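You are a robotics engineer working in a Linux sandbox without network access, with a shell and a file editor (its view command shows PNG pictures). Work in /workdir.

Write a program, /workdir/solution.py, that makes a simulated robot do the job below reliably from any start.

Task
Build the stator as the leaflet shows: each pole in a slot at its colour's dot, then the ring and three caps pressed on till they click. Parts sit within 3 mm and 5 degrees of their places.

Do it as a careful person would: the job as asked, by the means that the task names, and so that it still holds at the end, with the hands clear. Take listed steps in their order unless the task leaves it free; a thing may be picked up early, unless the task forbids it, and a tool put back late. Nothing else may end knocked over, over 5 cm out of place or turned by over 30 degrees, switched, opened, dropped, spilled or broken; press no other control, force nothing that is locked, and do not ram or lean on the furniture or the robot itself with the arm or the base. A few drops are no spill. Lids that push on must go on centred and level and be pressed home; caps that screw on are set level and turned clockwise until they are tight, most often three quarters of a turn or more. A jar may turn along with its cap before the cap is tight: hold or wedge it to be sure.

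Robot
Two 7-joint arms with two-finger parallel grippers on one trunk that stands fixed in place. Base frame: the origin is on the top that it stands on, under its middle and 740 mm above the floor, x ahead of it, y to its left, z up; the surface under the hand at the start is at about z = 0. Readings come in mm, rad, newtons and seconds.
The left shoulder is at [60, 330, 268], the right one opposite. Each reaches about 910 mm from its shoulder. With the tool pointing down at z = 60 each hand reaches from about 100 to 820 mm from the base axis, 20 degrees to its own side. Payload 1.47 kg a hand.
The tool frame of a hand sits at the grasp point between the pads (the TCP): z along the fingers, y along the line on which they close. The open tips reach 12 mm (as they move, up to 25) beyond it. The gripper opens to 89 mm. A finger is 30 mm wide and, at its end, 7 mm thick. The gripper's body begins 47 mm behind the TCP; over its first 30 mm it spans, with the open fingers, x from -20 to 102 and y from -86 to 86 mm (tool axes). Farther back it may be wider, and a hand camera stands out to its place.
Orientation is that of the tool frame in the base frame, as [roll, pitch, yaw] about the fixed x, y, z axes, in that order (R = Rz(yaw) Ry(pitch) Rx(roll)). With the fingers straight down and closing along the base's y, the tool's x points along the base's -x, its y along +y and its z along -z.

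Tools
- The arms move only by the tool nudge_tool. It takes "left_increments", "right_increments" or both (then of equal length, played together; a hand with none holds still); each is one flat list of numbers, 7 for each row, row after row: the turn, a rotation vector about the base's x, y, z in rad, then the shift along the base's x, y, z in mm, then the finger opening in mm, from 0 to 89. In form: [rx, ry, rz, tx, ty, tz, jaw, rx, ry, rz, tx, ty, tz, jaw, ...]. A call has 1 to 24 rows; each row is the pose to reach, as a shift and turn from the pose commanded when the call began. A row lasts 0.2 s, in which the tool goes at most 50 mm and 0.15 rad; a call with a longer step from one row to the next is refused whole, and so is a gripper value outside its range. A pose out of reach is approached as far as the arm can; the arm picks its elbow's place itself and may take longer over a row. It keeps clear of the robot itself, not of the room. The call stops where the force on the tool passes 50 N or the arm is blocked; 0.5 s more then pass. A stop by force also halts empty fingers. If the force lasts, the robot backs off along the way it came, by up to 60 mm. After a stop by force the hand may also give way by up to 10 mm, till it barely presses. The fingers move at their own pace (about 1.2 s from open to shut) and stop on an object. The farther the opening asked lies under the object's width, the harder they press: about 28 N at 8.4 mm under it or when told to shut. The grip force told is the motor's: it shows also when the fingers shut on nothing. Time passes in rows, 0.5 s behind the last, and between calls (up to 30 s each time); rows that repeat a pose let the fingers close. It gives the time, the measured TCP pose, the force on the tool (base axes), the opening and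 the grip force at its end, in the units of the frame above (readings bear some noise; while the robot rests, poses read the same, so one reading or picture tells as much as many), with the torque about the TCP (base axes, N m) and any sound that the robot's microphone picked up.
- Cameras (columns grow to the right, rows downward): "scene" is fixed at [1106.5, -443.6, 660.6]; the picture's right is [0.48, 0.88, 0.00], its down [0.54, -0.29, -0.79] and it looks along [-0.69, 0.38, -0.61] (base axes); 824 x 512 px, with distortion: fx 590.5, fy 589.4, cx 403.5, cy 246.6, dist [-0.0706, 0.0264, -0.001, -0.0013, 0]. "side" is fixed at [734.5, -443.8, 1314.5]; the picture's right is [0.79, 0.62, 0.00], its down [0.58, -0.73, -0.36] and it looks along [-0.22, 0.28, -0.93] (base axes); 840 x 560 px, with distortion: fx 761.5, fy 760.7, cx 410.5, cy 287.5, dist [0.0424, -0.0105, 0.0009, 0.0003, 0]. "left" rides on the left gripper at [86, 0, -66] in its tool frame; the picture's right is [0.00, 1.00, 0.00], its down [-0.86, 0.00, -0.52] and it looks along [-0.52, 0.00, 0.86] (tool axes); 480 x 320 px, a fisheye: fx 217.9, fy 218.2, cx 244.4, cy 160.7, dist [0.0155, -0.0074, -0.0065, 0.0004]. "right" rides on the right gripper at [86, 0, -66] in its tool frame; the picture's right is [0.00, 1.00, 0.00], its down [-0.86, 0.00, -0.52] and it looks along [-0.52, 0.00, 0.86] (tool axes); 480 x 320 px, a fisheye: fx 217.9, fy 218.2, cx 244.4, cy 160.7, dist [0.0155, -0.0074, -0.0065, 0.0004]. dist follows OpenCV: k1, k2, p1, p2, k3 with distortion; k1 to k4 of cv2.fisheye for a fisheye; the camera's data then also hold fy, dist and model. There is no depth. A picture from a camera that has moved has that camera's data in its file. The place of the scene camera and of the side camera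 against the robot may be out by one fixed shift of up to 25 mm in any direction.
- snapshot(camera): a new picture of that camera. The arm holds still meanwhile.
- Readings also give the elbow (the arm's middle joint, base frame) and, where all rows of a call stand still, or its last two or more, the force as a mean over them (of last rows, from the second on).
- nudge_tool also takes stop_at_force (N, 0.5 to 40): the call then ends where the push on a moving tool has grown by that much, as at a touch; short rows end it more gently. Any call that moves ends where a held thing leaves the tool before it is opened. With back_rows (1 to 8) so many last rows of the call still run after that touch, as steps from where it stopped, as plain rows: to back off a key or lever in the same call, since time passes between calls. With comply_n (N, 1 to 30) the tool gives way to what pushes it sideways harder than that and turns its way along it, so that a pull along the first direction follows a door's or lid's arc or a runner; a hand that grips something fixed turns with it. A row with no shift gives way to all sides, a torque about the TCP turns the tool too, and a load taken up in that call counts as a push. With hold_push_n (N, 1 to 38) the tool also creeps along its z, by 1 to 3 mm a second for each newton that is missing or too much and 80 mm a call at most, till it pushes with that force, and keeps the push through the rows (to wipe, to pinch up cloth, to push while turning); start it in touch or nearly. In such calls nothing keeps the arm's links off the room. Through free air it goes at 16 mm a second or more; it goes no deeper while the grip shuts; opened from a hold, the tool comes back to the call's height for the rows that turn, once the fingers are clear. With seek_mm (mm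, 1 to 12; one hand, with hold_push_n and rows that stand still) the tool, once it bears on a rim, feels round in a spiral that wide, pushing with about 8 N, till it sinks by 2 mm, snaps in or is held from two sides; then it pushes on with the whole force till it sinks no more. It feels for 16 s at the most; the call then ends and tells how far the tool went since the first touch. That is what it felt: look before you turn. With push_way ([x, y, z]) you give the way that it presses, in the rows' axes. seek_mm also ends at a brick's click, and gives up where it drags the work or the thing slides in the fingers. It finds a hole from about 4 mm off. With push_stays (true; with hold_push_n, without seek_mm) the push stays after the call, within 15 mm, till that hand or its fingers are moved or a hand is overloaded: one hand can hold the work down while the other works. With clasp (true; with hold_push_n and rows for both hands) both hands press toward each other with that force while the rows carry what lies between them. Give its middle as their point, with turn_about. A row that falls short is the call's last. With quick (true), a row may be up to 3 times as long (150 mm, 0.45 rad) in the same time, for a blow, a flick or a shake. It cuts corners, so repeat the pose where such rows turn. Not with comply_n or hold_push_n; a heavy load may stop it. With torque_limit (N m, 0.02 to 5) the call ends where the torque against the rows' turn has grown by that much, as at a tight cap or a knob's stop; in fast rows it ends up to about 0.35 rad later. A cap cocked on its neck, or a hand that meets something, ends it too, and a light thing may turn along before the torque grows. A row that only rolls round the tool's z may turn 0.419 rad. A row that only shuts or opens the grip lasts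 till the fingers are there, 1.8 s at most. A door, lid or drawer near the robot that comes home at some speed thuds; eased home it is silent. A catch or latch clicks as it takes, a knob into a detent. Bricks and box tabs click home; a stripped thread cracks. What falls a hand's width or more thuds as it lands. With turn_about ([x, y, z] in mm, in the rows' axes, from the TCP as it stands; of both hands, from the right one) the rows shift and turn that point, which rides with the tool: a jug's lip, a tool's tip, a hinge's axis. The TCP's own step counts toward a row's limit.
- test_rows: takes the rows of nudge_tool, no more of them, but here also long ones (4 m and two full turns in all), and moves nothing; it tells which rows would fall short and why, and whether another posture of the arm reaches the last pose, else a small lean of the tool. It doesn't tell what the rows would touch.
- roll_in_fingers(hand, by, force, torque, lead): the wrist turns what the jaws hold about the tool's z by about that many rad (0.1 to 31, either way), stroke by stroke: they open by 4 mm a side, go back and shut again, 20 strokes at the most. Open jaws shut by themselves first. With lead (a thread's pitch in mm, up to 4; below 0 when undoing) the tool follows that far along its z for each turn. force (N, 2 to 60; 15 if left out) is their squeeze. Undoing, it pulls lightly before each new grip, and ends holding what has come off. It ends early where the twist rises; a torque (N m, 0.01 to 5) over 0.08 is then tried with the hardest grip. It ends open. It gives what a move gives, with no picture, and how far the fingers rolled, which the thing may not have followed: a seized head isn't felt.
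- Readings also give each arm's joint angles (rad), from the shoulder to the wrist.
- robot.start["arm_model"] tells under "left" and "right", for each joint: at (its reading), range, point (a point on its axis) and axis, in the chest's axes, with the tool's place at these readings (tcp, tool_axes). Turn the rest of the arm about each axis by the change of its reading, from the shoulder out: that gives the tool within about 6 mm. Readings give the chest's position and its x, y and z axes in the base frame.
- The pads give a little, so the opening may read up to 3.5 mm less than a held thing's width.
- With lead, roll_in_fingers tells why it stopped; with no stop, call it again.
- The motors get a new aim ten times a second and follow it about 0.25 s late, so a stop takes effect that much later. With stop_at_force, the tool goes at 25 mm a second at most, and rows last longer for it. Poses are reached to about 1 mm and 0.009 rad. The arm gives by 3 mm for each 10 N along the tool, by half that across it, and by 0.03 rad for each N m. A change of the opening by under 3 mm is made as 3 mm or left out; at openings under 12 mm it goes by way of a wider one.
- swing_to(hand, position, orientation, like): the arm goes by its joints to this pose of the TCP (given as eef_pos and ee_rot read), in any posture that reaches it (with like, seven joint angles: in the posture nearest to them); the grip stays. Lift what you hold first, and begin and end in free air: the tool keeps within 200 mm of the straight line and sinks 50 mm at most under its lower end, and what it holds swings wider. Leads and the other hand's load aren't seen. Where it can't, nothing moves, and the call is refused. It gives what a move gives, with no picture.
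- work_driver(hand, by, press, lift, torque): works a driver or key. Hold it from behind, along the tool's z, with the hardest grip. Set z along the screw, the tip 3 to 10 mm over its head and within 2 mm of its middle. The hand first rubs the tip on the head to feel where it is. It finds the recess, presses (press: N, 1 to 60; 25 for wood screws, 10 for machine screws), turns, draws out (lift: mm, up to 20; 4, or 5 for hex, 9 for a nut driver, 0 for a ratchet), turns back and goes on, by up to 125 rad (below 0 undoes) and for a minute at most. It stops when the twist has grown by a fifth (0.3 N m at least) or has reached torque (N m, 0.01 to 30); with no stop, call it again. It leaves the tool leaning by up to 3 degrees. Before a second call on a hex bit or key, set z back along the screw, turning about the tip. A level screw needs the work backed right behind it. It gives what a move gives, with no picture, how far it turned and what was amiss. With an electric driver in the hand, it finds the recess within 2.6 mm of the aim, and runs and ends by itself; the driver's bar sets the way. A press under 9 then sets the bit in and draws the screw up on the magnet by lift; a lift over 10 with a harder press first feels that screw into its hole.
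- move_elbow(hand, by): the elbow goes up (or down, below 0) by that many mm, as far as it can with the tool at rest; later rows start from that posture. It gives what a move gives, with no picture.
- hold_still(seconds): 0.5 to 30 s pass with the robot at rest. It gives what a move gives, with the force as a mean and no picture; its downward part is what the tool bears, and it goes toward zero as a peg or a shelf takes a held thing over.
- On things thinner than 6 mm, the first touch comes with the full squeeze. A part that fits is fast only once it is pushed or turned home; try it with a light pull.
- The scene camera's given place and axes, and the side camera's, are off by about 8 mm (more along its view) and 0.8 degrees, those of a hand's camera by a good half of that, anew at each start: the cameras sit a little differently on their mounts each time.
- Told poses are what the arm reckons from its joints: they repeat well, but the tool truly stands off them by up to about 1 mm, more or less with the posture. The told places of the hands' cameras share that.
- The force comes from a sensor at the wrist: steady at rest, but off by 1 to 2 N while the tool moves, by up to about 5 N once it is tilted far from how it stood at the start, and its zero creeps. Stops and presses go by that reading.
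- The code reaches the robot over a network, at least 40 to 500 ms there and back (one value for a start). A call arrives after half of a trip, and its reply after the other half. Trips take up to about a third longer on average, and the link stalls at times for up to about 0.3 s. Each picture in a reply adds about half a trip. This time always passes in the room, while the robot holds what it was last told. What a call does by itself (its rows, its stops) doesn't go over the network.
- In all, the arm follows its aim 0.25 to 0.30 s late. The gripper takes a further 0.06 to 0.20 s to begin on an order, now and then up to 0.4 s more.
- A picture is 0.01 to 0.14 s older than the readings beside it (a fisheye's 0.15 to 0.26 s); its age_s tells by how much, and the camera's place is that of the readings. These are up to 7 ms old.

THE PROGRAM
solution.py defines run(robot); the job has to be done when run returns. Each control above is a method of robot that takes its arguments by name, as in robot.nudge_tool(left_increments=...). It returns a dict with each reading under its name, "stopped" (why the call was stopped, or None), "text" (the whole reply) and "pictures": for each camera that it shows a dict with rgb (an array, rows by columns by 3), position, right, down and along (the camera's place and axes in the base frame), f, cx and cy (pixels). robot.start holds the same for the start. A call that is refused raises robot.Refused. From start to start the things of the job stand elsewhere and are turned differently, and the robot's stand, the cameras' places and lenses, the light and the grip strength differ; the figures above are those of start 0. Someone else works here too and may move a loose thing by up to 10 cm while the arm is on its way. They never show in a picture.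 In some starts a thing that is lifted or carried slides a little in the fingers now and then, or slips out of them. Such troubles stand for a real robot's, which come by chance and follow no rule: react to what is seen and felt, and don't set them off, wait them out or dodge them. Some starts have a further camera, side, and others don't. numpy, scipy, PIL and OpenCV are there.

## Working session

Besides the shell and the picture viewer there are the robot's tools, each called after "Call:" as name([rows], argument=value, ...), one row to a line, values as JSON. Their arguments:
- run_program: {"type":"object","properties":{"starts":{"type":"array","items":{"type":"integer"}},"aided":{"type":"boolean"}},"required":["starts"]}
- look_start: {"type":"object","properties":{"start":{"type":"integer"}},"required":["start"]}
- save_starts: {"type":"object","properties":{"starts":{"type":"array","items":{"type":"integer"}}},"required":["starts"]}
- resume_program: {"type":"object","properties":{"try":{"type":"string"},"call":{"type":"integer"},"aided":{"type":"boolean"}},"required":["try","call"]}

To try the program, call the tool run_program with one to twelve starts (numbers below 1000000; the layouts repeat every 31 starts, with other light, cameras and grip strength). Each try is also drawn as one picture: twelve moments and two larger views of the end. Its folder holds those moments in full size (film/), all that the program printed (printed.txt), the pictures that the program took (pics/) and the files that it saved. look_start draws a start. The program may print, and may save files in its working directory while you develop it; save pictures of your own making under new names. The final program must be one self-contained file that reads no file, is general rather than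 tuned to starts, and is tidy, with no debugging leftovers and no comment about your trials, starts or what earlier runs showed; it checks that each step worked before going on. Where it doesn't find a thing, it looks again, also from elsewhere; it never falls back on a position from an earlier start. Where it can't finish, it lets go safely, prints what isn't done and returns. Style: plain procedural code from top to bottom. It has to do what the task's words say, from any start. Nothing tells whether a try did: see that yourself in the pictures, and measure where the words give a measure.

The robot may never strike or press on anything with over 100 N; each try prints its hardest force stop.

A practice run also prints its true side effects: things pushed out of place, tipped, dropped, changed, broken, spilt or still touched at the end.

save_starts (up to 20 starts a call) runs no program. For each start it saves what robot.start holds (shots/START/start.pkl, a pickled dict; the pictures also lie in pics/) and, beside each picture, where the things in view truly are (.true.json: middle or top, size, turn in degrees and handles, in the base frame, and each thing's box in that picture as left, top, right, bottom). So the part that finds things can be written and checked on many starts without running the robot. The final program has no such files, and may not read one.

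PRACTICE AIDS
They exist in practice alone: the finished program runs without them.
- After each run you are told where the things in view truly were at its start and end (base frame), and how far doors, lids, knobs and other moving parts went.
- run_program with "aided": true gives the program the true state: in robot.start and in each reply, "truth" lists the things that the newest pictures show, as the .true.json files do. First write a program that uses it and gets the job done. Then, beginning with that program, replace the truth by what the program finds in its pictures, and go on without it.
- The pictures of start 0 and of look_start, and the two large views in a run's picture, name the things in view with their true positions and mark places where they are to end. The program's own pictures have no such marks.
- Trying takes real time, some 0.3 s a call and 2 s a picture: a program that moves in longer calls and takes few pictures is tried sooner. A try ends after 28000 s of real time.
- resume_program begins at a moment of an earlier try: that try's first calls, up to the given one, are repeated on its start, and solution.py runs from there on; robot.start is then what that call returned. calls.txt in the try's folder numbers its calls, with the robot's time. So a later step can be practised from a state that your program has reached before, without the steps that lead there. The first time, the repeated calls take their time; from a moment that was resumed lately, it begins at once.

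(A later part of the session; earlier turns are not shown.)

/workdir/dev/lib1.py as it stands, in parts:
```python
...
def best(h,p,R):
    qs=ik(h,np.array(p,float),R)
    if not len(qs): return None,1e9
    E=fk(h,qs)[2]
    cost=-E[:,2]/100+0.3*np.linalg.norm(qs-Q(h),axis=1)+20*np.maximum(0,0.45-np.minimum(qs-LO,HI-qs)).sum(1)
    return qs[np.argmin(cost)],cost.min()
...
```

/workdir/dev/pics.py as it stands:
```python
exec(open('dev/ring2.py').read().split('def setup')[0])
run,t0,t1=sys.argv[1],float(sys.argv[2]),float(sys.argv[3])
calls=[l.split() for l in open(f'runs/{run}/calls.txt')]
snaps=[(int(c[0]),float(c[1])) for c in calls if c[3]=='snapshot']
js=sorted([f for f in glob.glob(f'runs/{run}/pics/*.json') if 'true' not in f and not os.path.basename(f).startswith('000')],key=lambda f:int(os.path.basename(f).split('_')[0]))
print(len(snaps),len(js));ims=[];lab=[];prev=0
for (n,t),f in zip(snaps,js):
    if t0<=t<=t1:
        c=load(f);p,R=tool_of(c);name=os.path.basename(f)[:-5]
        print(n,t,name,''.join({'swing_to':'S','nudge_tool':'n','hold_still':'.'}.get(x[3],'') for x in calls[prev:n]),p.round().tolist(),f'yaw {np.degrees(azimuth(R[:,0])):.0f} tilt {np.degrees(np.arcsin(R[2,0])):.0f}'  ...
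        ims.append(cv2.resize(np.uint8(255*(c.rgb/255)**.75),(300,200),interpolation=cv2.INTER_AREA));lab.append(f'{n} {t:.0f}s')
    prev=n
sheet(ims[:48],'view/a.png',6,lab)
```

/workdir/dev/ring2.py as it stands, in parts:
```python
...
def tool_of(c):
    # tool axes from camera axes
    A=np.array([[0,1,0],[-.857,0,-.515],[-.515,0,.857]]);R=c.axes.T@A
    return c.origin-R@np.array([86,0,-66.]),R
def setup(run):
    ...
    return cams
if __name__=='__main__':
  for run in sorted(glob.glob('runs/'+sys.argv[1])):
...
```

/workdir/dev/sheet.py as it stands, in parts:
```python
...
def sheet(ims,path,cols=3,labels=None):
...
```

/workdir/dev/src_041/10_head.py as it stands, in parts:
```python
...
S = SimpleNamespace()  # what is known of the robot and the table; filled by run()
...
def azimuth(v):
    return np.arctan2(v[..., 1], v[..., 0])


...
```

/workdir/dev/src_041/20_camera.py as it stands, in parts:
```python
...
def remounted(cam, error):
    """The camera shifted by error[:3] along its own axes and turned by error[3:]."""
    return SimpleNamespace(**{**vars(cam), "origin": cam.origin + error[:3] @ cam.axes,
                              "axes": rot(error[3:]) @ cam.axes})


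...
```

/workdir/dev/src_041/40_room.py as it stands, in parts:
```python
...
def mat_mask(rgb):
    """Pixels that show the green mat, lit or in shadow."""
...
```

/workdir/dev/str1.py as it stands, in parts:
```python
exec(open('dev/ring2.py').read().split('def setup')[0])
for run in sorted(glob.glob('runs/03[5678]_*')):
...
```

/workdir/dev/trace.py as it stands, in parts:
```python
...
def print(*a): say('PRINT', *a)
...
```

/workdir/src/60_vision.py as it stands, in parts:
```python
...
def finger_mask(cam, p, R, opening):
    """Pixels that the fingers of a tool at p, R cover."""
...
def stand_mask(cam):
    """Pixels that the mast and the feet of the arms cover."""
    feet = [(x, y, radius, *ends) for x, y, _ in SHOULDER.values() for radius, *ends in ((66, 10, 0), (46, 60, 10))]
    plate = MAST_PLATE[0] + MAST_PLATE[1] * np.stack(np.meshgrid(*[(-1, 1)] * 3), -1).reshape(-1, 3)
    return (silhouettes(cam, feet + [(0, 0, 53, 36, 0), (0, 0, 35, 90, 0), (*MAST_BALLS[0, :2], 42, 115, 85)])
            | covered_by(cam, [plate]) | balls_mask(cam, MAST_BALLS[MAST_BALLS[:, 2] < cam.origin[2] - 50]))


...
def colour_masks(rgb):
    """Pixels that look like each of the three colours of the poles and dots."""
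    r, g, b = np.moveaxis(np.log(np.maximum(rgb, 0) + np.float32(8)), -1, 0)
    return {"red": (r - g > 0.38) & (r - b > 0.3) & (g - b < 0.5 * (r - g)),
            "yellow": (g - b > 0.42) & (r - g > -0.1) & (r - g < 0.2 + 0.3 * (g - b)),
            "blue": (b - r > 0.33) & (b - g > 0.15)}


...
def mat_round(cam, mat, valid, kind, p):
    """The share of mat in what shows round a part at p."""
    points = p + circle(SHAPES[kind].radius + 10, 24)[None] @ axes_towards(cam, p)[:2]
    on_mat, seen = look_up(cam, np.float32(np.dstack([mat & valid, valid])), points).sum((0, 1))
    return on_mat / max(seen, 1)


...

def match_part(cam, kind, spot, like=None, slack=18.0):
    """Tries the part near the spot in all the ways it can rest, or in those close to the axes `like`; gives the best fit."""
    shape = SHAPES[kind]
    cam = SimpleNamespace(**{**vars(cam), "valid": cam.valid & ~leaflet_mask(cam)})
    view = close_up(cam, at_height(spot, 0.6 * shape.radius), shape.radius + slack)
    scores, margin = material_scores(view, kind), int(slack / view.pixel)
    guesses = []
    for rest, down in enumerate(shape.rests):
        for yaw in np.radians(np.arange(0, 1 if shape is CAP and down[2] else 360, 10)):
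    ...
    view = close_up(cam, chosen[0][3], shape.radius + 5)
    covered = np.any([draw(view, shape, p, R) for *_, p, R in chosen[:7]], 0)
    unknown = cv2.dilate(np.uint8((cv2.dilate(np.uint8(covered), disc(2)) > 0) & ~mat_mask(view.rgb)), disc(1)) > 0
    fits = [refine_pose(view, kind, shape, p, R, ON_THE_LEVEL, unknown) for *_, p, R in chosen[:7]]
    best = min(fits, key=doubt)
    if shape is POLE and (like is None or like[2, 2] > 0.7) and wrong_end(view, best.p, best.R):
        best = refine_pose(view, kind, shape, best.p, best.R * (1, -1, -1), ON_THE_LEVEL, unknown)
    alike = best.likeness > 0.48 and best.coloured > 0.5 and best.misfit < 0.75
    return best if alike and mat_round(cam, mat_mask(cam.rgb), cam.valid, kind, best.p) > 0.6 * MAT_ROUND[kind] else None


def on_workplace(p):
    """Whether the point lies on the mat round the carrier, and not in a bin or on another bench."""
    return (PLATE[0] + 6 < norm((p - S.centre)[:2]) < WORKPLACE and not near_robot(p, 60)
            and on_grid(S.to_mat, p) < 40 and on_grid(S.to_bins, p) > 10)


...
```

View /workdir/view/a.png

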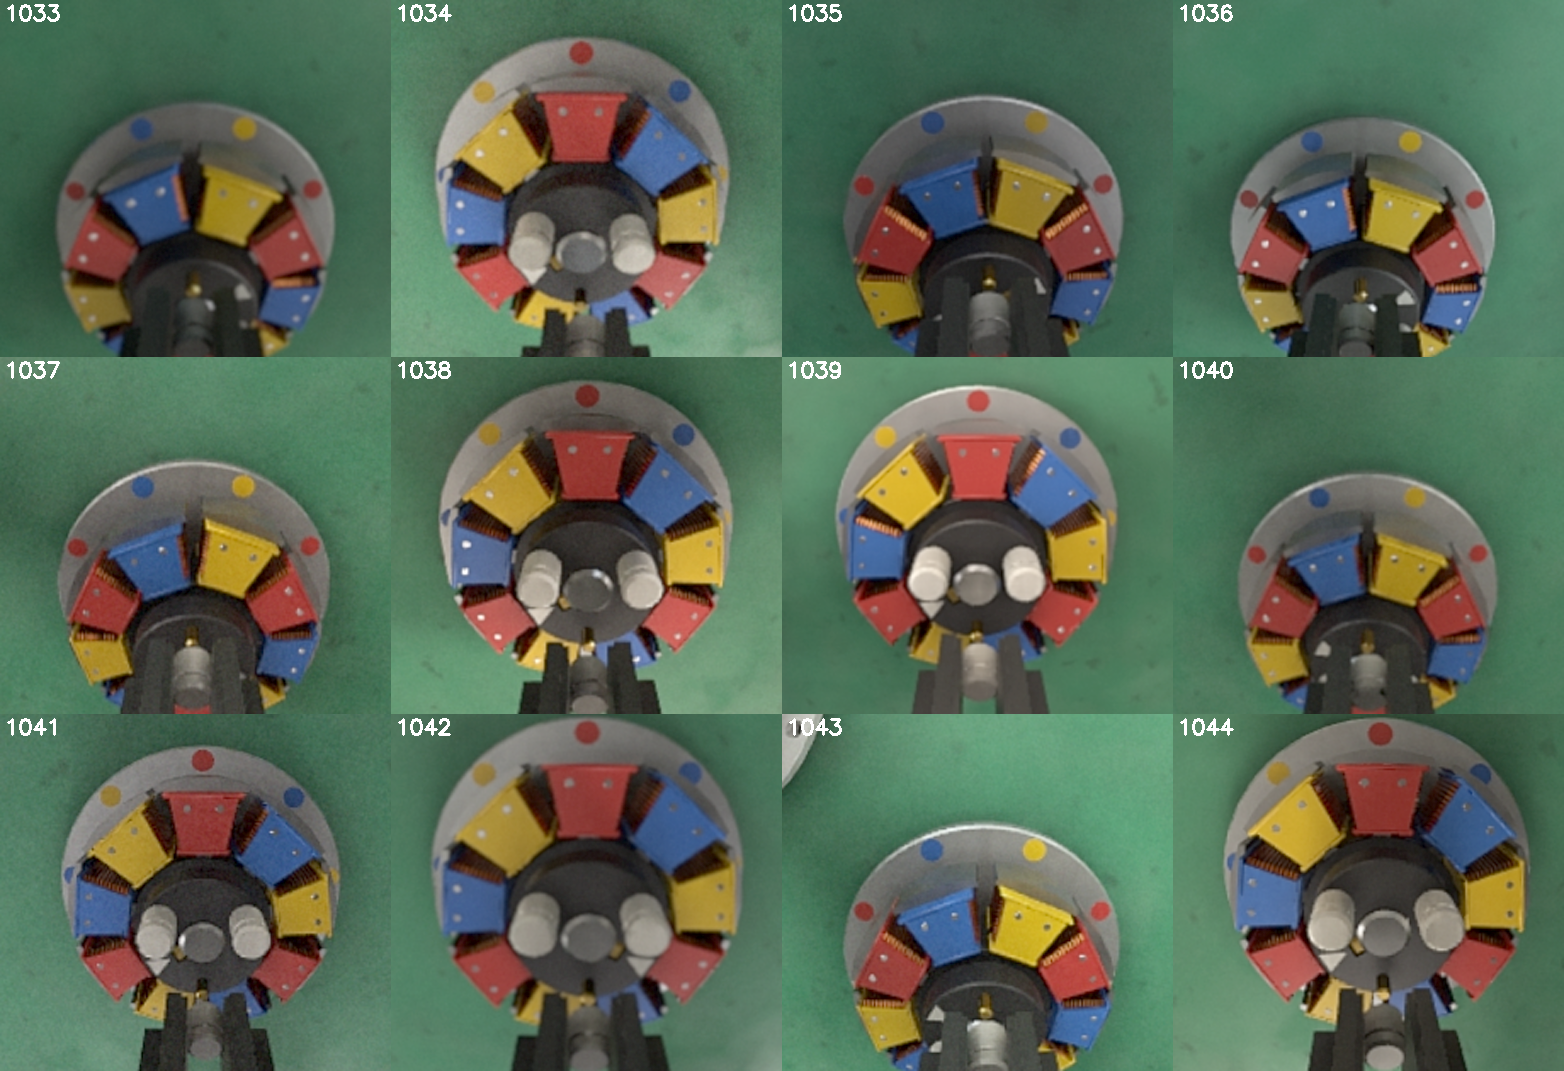

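```bash
cd /workdir; python dev/pics.py 041_start1041 150 720
```

```text
160 160
107 168.6 129_left nnnnnnnnnnSSS. [213.0, -314.0, 160.0] yaw -42 tilt -0
112 180.0 135_left nSS. [213.0, -309.0, 160.0] yaw -80 tilt -0
114 182.4 137_left n [213.0, -309.0, 102.0] yaw -79 tilt -0
125 201.6 150_left nnnnnnSSS. [213.0, -308.0, 160.0] yaw 47 tilt -0
131 218.2 157_left nSSS. [160.0, -226.0, 160.0] yaw 13 tilt -17
133 220.6 159_left n [160.0, -225.0, 76.0] yaw 12 tilt -17
140 231.2 167_left nSSSS. [164.0, -167.0, 160.0] yaw 84 tilt -0
145 245.8 173_left SSS. [161.0, -227.0, 160.0] yaw 13 tilt -17
147 248.2 175_left n [161.0, -226.0, 76.0] yaw 13 tilt -17
152 254.9 181_left nSS. [214.0, -210.0, 160.0] yaw 18 tilt -0
156 267.3 185_left SS. [161.0, -226.0, 160.0] yaw 12 tilt -18
158 269.8 188_left n [160.0, -226.0, 76.0] yaw 12 tilt -17
164 277.6 194_left nSSS. [222.0, -13.0, 161.0] yaw 45 tilt -0
168 285.5 199_left nS. [225.0, -19.0, 160.0] yaw 19 tilt -0
170 287.6 201_left n [224.0, -18.0, 102.0] yaw 19 tilt -0
179 303.6 211_left nnnnSSS. [340.0, -145.0, 160.0] yaw -130 tilt -0
181 307.2 213_left n [337.0, -145.0, 104.0] yaw -130 tilt -0
197 335.8 231_right nnnnnnnnnnnnSS. [636.0, -257.0, 160.0] yaw -6 tilt -0
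201 345.5 235_left nS. [297.0, -132.0, 160.0] yaw -147 tilt -0
206 361.2 241_left SSS. [196.0, -182.0, 161.0] yaw 49 tilt -0
211 377.7 247_left nSS. [161.0, -227.0, 161.0] yaw 13 tilt -17
213 380.1 249_left n [161.0, -226.0, 76.0] yaw 12 tilt -17
218 388.5 254_left nSS. [184.0, -174.0, 161.0] yaw 63 tilt -0
223 403.3 260_left nSS. [161.0, -227.0, 160.0] yaw 13 tilt -17
225 405.6 262_left n [161.0, -226.0, 76.0] yaw 13 tilt -17
227 408.2 264_scene n [638.0, -844.0, 674.0] 
228 409.9 265_side  [272.0, -483.0, 920.0] 
233 419.0 270_right SSS. [391.0, -269.0, 230.0] yaw 65 tilt 0
236 422.5 273_left S. [210.0, -91.0, 231.0] yaw -57 tilt -0
240 427.9 277_right SS. [391.0, -90.0, 230.0] yaw 34 tilt -0
243 432.4 281_right S. [571.0, -270.0, 230.0] yaw -87 tilt -0
248 441.0 286_left SSS. [210.0, -268.0, 231.0] yaw 2 tilt -0
253 448.6 291_left SSS. [389.0, 90.0, 230.0] yaw -13 tilt -0
265 464.9 304_right SSSSSSSSSS. [210.0, -450.0, 230.0] yaw 4 tilt 0
278 483.4 318_right SSSSSSSSSSS. [701.0, -306.0, 230.0] yaw -145 tilt -0
292 507.4 333_right SSSSSSSSSSSS. [211.0, 90.0, 231.0] yaw 27 tilt -0
297 515.0 338_right SSS. [390.0, -449.0, 230.0] yaw -137 tilt 0
310 537.0 352_left SSSSSSSSSSS. [388.0, 270.0, 230.0] yaw 135 tilt -0
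313 541.1 355_right S. [571.0, -450.0, 230.0] yaw -51 tilt -0
321 555.1 363_right SSSSSS. [-150.0, -90.0, 231.0] yaw 85 tilt -0
328 564.7 371_right SSSSS. [390.0, -630.0, 230.0] yaw -89 tilt 0
332 570.3 375_right SS. [692.0, -464.0, 230.0] yaw -166 tilt -0
347 597.0 391_right SSSSSSSSSSSSS. [212.0, 270.0, 231.0] yaw -25 tilt -0
354 607.1 398_right SSSSS. [571.0, -630.0, 229.0] yaw -77 tilt -0
365 625.1 410_left SSSSSSSSS. [486.0, 234.0, 230.0] yaw 23 tilt 40
374 640.1 419_left SSSSSSS. [-150.0, 91.0, 230.0] yaw -98 tilt -0
379 649.0 424_right SSS. [389.0, 360.0, 230.0] yaw 89 tilt 40
384 656.9 429_right SSS. [239.0, 364.0, 230.0] yaw 107 tilt 40
389 663.5 435_right SSS. [419.0, -155.0, 160.0] yaw 18 tilt -0
392 668.4 438_right S. [358.0, -125.0, 160.0] yaw 108 tilt -0
398 677.6 444_left SSSS. [324.0, -187.0, 160.0] yaw -162 tilt -0
404 687.2 450_right SSSS. [387.0, -220.0, 160.0] yaw -72 tilt 0
410 698.0 457_left SSSS. [188.0, -174.0, 161.0] yaw 52 tilt -0
414 711.2 461_left SS. [161.0, -226.0, 160.0] yaw 13 tilt -17
416 713.6 463_left n [161.0, -225.0, 76.0] yaw 13 tilt -17
```

View /workdir/view/a.png

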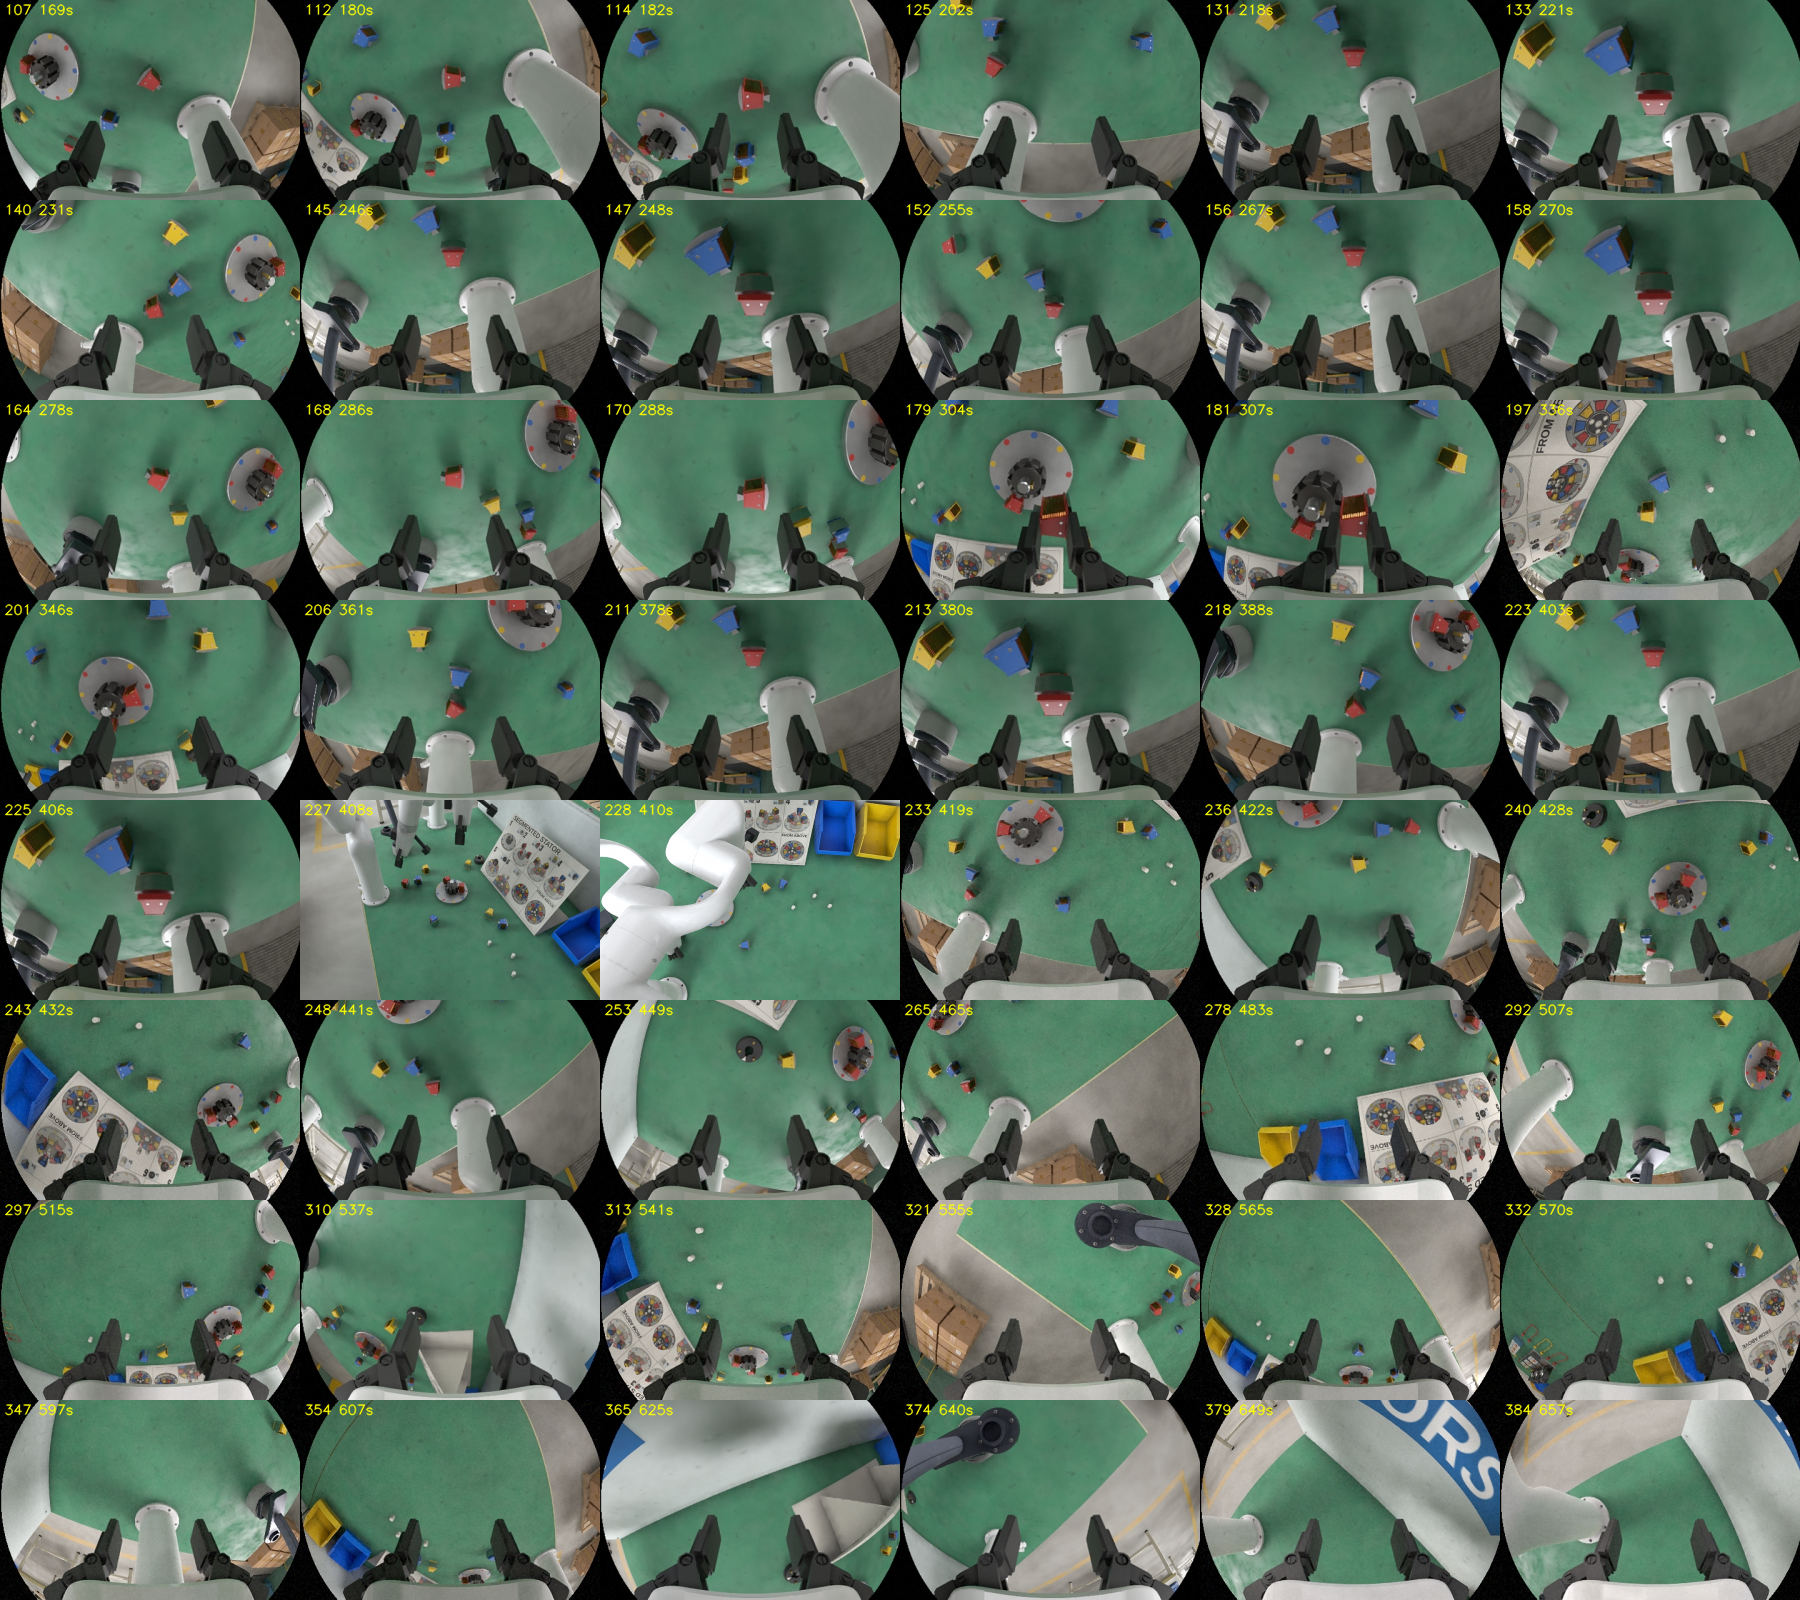

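```bash
cd /workdir; sed -n 1,200p src/60_vision.py
```

```text
# ---------------------------------------------------------------- seeing

def lens_mask(cam):
    """Pixels inside the lens's picture circle."""
    lit = cv2.findNonZero(cv2.morphologyEx(np.uint8(cam.rgb.max(2) > 12), cv2.MORPH_OPEN, disc(1)))
    return cv2.erode(cv2.fillConvexPoly(np.zeros(cam.rgb.shape[:2], np.uint8), cv2.convexHull(lit), 1), disc(2)) > 0


def covered_by(cam, bodies):
    """Pixels that small convex bodies, given by their corners, cover."""
    mask = np.zeros(cam.rgb.shape[:2], np.uint8)
    for corners in bodies:
        pixels = project(cam, corners)
        if (pixels[:, 0] > -1000).any():
            cv2.fillConvexPoly(mask, cv2.convexHull(np.int32(np.round(pixels[pixels[:, 0] > -1000]))), 1)
    return mask > 0


def silhouettes(cam, things):
    """Pixels that upright cylinders (x, y, radius, top, bottom) cover."""
    return covered_by(cam, [np.vstack([np.c_[circle(radius, 16, x, y), np.full(16, z)] for z in ends])
                            for x, y, radius, *ends in things])


def finger_mask(cam, p, R, opening):
    """Pixels that the fingers of a tool at p, R cover."""
    half, tip = opening / 2, tip_reach(opening)
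    blocks = ((16, 0, 9, 42, -1), (16, 2, 15, 50, 10), (13, 3, 26, 75, 36), (13, 10, 60, 95, 60))
    return covered_by(cam, [p + np.array([(a, side * (half + b), tip - c) for a in (-x, x) for b in (inner, outer)
                                          for c in (back, front)]) @ R.T
                            for x, inner, outer, back, front in blocks for side in (-1, 1)])


def balls_mask(cam, balls, margin=0):
    return covered_by(cam, [ball[:3] + circle(ball[3] + margin, 10) @ axes_towards(cam, ball[:3])[:2] for ball in balls])


def stand_mask(cam):
    """Pixels that the mast and the feet of the arms cover."""
    feet = [(x, y, radius, *ends) for x, y, _ in SHOULDER.values() for radius, *ends in ((66, 10, 0), (46, 60, 10))]
    plate = MAST_PLATE[0] + MAST_PLATE[1] * np.stack(np.meshgrid(*[(-1, 1)] * 3), -1).reshape(-1, 3)
    return (silhouettes(cam, feet + [(0, 0, 53, 36, 0), (0, 0, 35, 90, 0), (*MAST_BALLS[0, :2], 42, 115, 85)])
            | covered_by(cam, [plate]) | balls_mask(cam, MAST_BALLS[MAST_BALLS[:, 2] < cam.origin[2] - 50]))


def leaflet_mask(cam):
    """Pixels that the leaflet covers."""
    along, up = np.meshgrid(np.linspace(-1, 1, 13) * (LEAFLET_HALF_WIDTH + 3), np.linspace(-3, LEAFLET_HEIGHT / LEAFLET_SLOPE[2], 7))
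    board = S.leaflet[0] + (up[..., None] * LEAFLET_SLOPE + along[..., None] * (0, 1, 0)) @ S.leaflet[1].T
    return covered_by(cam, [board[i:i + 2, k:k + 2].reshape(4, 3) for i in range(6) for k in range(12)])


def take_picture(name):
    """A new picture; `valid` marks the pixels that show the room rather than the robot."""
    if not S.settled:
        rest()
    cam = camera_of(listen(S.robot.snapshot(camera=name))["pictures"][name])
    cam.name, cam.valid = name, lens_mask(cam)
    if name in HANDS:
        cam = remounted(cam, S.mount[name])
        cam.valid &= ~(finger_mask(cam, *tool_pose(name), width(name)) | balls_mask(cam, balls_now(other_hand(name))))
    else:
        cam.valid &= ~balls_mask(cam, np.vstack([balls_now(hand) for hand in HANDS]), 15)
    cam.valid &= ~stand_mask(cam)
    return cam


def colour_masks(rgb):
    """Pixels that look like each of the three colours of the poles and dots."""
    r, g, b = np.moveaxis(np.log(np.maximum(rgb, 0) + np.float32(8)), -1, 0)
    return {"red": (r - g > 0.38) & (r - b > 0.3) & (g - b < 0.5 * (r - g)),
            "yellow": (g - b > 0.42) & (r - g > -0.1) & (r - g < 0.2 + 0.3 * (g - b)),
            "blue": (b - r > 0.33) & (b - g > 0.15)}


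def axes_towards(cam, point):
    along = (point - cam.origin) / norm(point - cam.origin)
    right = np.cross(cam.axes[1], along)
    return np.array([right / norm(right), np.cross(along, right / norm(right)), along])


def close_up(cam, point, radius):
    """An undistorted cut-out of the picture round the point, as a camera of its own."""
    distance, axes = norm(point - cam.origin), axes_towards(cam, point)
    focal = max(cam.focal[0], 24 * distance / radius)
    half = int(focal * radius / distance) + 2
    u, v = np.meshgrid(*[np.arange(-half, half + 1) / focal] * 2)
    points = cam.origin + np.stack([u, v, np.ones_like(u)], -1) @ axes
    layers = look_up(cam, np.float32(np.dstack([cam.rgb, cam.valid])), points)
    return SimpleNamespace(origin=cam.origin, axes=axes, focal=focal, half=half, pixel=distance / focal,
                           rgb=cv2.GaussianBlur(layers[..., :3], (0, 0), 0.5), valid=layers[..., 3] > 0.99)


def draw(view, shape, p, R, zoom=1):
    """An image of face numbers, 0 where the part is not, enlarged by `zoom`."""
    eye = (view.origin - p) @ R
    seen = (shape.corners - eye) @ R.T @ view.axes.T
    pixels = np.int32(16 * ((seen[:, :2] / seen[:, 2:] * view.focal + view.half + 0.5) * zoom - 0.5))
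    facing = ((eye - shape.corners[shape.cuts[:-1]]) * shape.normals).sum(1) > 0
    nearness = -abs(np.clip(eye[shape.stack_axis], *shape.spans.T) - eye[shape.stack_axis])
    image = np.zeros(((2 * view.half + 1) * zoom,) * 2, np.uint8)
    for k in np.argsort(nearness, kind="stable"):
        if facing[k]:
            cv2.fillConvexPoly(image, pixels[shape.cuts[k]:shape.cuts[k + 1]], int(k) + 1, shift=4)
    return image


def fill_in(image, known):
    """The image where it is known, smoothly carried on over the rest."""
    weight = np.float32(known)[..., None]
    total = sum(share * cv2.GaussianBlur(np.dstack([image * weight, weight]), (0, 0), sigma)
                for sigma, share in ((1.5, 1), (4, 1e-2), (15, 1e-4)))
    return total[..., :3] / (total[..., 3:] + 1e-12)


def refine_pose(view, kind, shape, p, R, freedom, unknown=None, rounds=6):
    """Moves the part till its drawing, each face in a colour of its own, fits the picture.

    The rows of `freedom` are the shifts and turns (six numbers) by which the pose may be off.
    `unknown` marks the pixels that need not be background; without it, these are the part's own.
    """
    zoom, size = 3, view.rgb.shape[1::-1]
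    x, count = np.zeros(len(freedom)), len(shape.materials)
    steps = 0.5 * view.pixel / (norm(freedom[:, :3]) + 0.7 * shape.radius * norm(freedom[:, 3:]))
    colours = np.zeros((count, 3), np.float32)

    def pose(x):
        return p + x @ freedom[:, :3], rot(x @ freedom[:, 3:]) @ R

    def paint(faces):
        fine = np.take(np.c_[colours, np.float32(np.arange(count) > 0)], faces, 0)
        coarse = cv2.resize(fine, size, interpolation=cv2.INTER_AREA)
        return cv2.GaussianBlur(coarse[..., :3] + (1 - coarse[..., 3:]) * behind, (0, 0), 0.85)

    for turn in range(rounds + 1):
        faces = draw(view, shape, *pose(x), zoom)
        part = faces[1::zoom, 1::zoom] > 0
        if turn == 0 or unknown is None:
            behind = fill_in(view.rgb, view.valid & ~(cv2.dilate(np.uint8(part), disc(2)) > 0 if unknown is None else unknown))
        areas = np.bincount(faces.ravel(), minlength=count)
        for again in range(2):
            left = view.rgb - paint(faces) if turn or again else view.rgb
            left = cv2.resize(left, faces.shape[::-1], interpolation=cv2.INTER_NEAREST).reshape(-1, 3)
            colours[1:] += (np.array([np.bincount(faces.ravel(), c, count) for c in left.T]) / np.maximum(areas, 1)).T[1:]
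        miss = (view.rgb - paint(faces)) * view.valid[..., None]
        scale = 10 + 0.2 * view.rgb.mean()
        weight = 1 / (1 + (norm(miss) / scale) ** 2)
        if turn < rounds:
            slopes = np.array([paint(draw(view, shape, *pose(x + d), zoom)) - paint(draw(view, shape, *pose(x - d), zoom))
                               for d in np.diag(steps)]) * view.valid[..., None] / (2 * steps[:, None, None, None])
            weighted = (slopes * weight[..., None]).reshape(len(x), -1) / (2 * scale) ** 2
            change = np.linalg.solve(weighted @ slopes.reshape(len(x), -1).T + np.eye(len(x)), weighted @ miss.ravel() - x)
            x += np.clip(1.5 * change, -3 * steps, 3 * steps)

    # Small marks tell apart the poses that look alike: the ring's arrow, a cap's bore.
    marks = [np.clip(norm(np.log((abs(colours[k]) + 10) / (abs(colours[ground]) + 10))) / 0.25 - 1, -1, 1)
             for k, ground in shape.marks if areas[k] > 2 * zoom ** 2]
    counted = (part if unknown is None else part | unknown) & view.valid
    materials = shape.materials[faces[1::zoom, 1::zoom]]
    scores = np.take_along_axis(material_scores(view, kind), materials[..., None], 2)
    main = (materials == shape.materials[1]) & view.valid
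    p, R = pose(x)
    return SimpleNamespace(kind=kind, p=p, R=R, marked=np.mean(marks) if marks else 0.0,
                           misfit=(1 - weight)[counted].sum() * (view.pixel / shape.radius) ** 2 / 2,
                           likeness=scores[part].sum() / max(part.sum(), 1), coloured=scores[main].sum() / max(main.sum(), 1))


def material_scores(view, kind):
    """For each material, how strongly each pixel speaks for it against the mat."""
    mat, masks = mat_mask(view.rgb), colour_masks(view.rgb)
    light = view.rgb.mean(2) / (np.median(view.rgb[mat].mean(1)) if mat.any() else 70)
    own = masks.get(kind, np.zeros_like(mat))
    pale = (light > 1.0) & ~(masks["red"] | masks["yellow"] | masks["blue"])
    scores = {"plastic": np.select([own, mat], [1.5, -1.5], 0.0), "steel": np.select([own, mat], [-0.7, -0.3], 1.0),
              "coil": np.select([own, mat], [-0.3, -0.7], 1.0), "black": np.select([mat, light < 1], [-1.0, 1.0], 0.2),
              "brass": np.select([masks["yellow"], mat], [3.0, -1.0], 0.5),
              "white": np.select([mat, pale], [-0.7, 3.0 if kind == "ring" else 1.5], 0.3),
              "hole": np.select([mat, pale], [0.0, 0.0], 1.0)}
    return np.float32(np.dstack([scores[name] for name in MATERIALS]) * view.valid[..., None])


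def turn_between(kind, a, b):
    """The angle between two sets of axes of a part; a cap's turn about its own axis does not count."""
    return np.arccos(np.clip(a[:, 2] @ b[:, 2], -1, 1)) if kind == "cap" else norm(rotvec(a @ b.T))


def doubt(fit):
    return fit.misfit - 0.1 * fit.marked - 0.2 * fit.likeness - 0.02 * fit.R[2, 2]


MAT_ROUND = {**dict.fromkeys(SHAPES, 0.45), "cap": 0.75}  # the least share of mat round a part that lies in the open
ON_THE_LEVEL = np.array([(8, 0, 0, 0, 0, 0), (0, 8, 0, 0, 0, 0), (0, 0, 0, 0, 0, 0.3)])


def mat_round(cam, mat, valid, kind, p):
    """The share of mat in what shows round a part at p."""
    points = p + circle(SHAPES[kind].radius + 10, 24)[None] @ axes_towards(cam, p)[:2]
    on_mat, seen = look_up(cam, np.float32(np.dstack([mat & valid, valid])), points).sum((0, 1))
    return on_mat / max(seen, 1)
```

```bash
cd /workdir; cat > dev/t84.py <<'P'
exec(open('dev/ring2.py').read().split("if __name__")[0])
cams={c.n:c for c in setup('041_start1041')}
def leaflet_mask(cam): return np.zeros(cam.rgb.shape[:2],bool)
src=open('src/60_vision.py').read();i=src.index('def match_part');j=src.index('def on_workplace')
exec(src[i:j].replace("    return best if alike","    print('   ',len(chosen),best.p,np.degrees(azimuth(best.R[:,0])).round(),best.R[2,2].round(1),'li %.2f co %.2f mis %.2f'%(best.likeness,best.coloured,best.misfit),mat_round(cam, mat_mask(cam.rgb), cam.valid, kind, best.p));VIEW.append(view)\n    return best if alike"))
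VIEW=[]
def prep(n,w):
    c=remounted(cams[n],S.mount[cams[n].name]);p,R=tool_of(cams[n]);c.valid=c.valid&~finger_mask(c,p,R,w)&~stand_mask(c);return c
part=match_part(prep(150,60),'red',np.array([161,-226,15.]))
for n in (157,159,173,175,185,188,247,249,260,262,461,463):
    print(n);r=match_part(prep(n,60),'red',part.p,like=part.R)
ims=[]
for v in VIEW[1:7]:
    ims+=[cv2.resize(np.uint8(255*(v.rgb/255)**.7),(300,300)),cv2.resize(np.uint8(np.dstack([colour_masks(v.rgb)['red'],mat_mask(v.rgb),~v.valid]))*255,(300,300))]
sheet(ims,'view/a.png',4)
P
python dev/t84.py
```

```text
    2 [ 157.38 -227.57   19.  ] 13.0 1.0 li 0.81 co 1.37 mis 0.08 1.0
157
    1 [ 157.22 -227.23   19.  ] 13.0 1.0 li 0.75 co 1.46 mis 0.10 1.0
159
    1 [ 158.33 -227.08   19.  ] 11.0 1.0 li 0.41 co 1.00 mis 0.22 0.95238096
173
    1 [ 157.51 -227.36   19.  ] 13.0 1.0 li 0.77 co 1.45 mis 0.12 1.0
175
    1 [ 157.73 -227.24   19.  ] 12.0 1.0 li 0.42 co 1.00 mis 0.21 0.95238096
185
    1 [ 157.19 -227.3    19.  ] 13.0 1.0 li 0.75 co 1.47 mis 0.10 1.0
188
    1 [ 157.15 -227.66   19.  ] 13.0 1.0 li 0.40 co 0.97 mis 0.18 0.95166165
247
    1 [ 157.43 -227.55   19.  ] 13.0 1.0 li 0.77 co 1.47 mis 0.09 1.0
249
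    1 [ 157.24 -227.45   19.  ] 12.0 1.0 li 0.37 co 0.96 mis 0.20 0.952024
260
    1 [ 157.4  -227.41   19.  ] 13.0 1.0 li 0.77 co 1.45 mis 0.12 1.0
262
    1 [ 158.07 -227.34   19.  ] 13.0 1.0 li 0.43 co 1.02 mis 0.21 0.95238096
461
    1 [ 157.34 -227.12   19.  ] 12.0 1.0 li 0.77 co 1.47 mis 0.11 1.0
463
    1 [ 157.22 -227.41   19.  ] 13.0 1.0 li 0.39 co 1.01 mis 0.20 0.95238096
```

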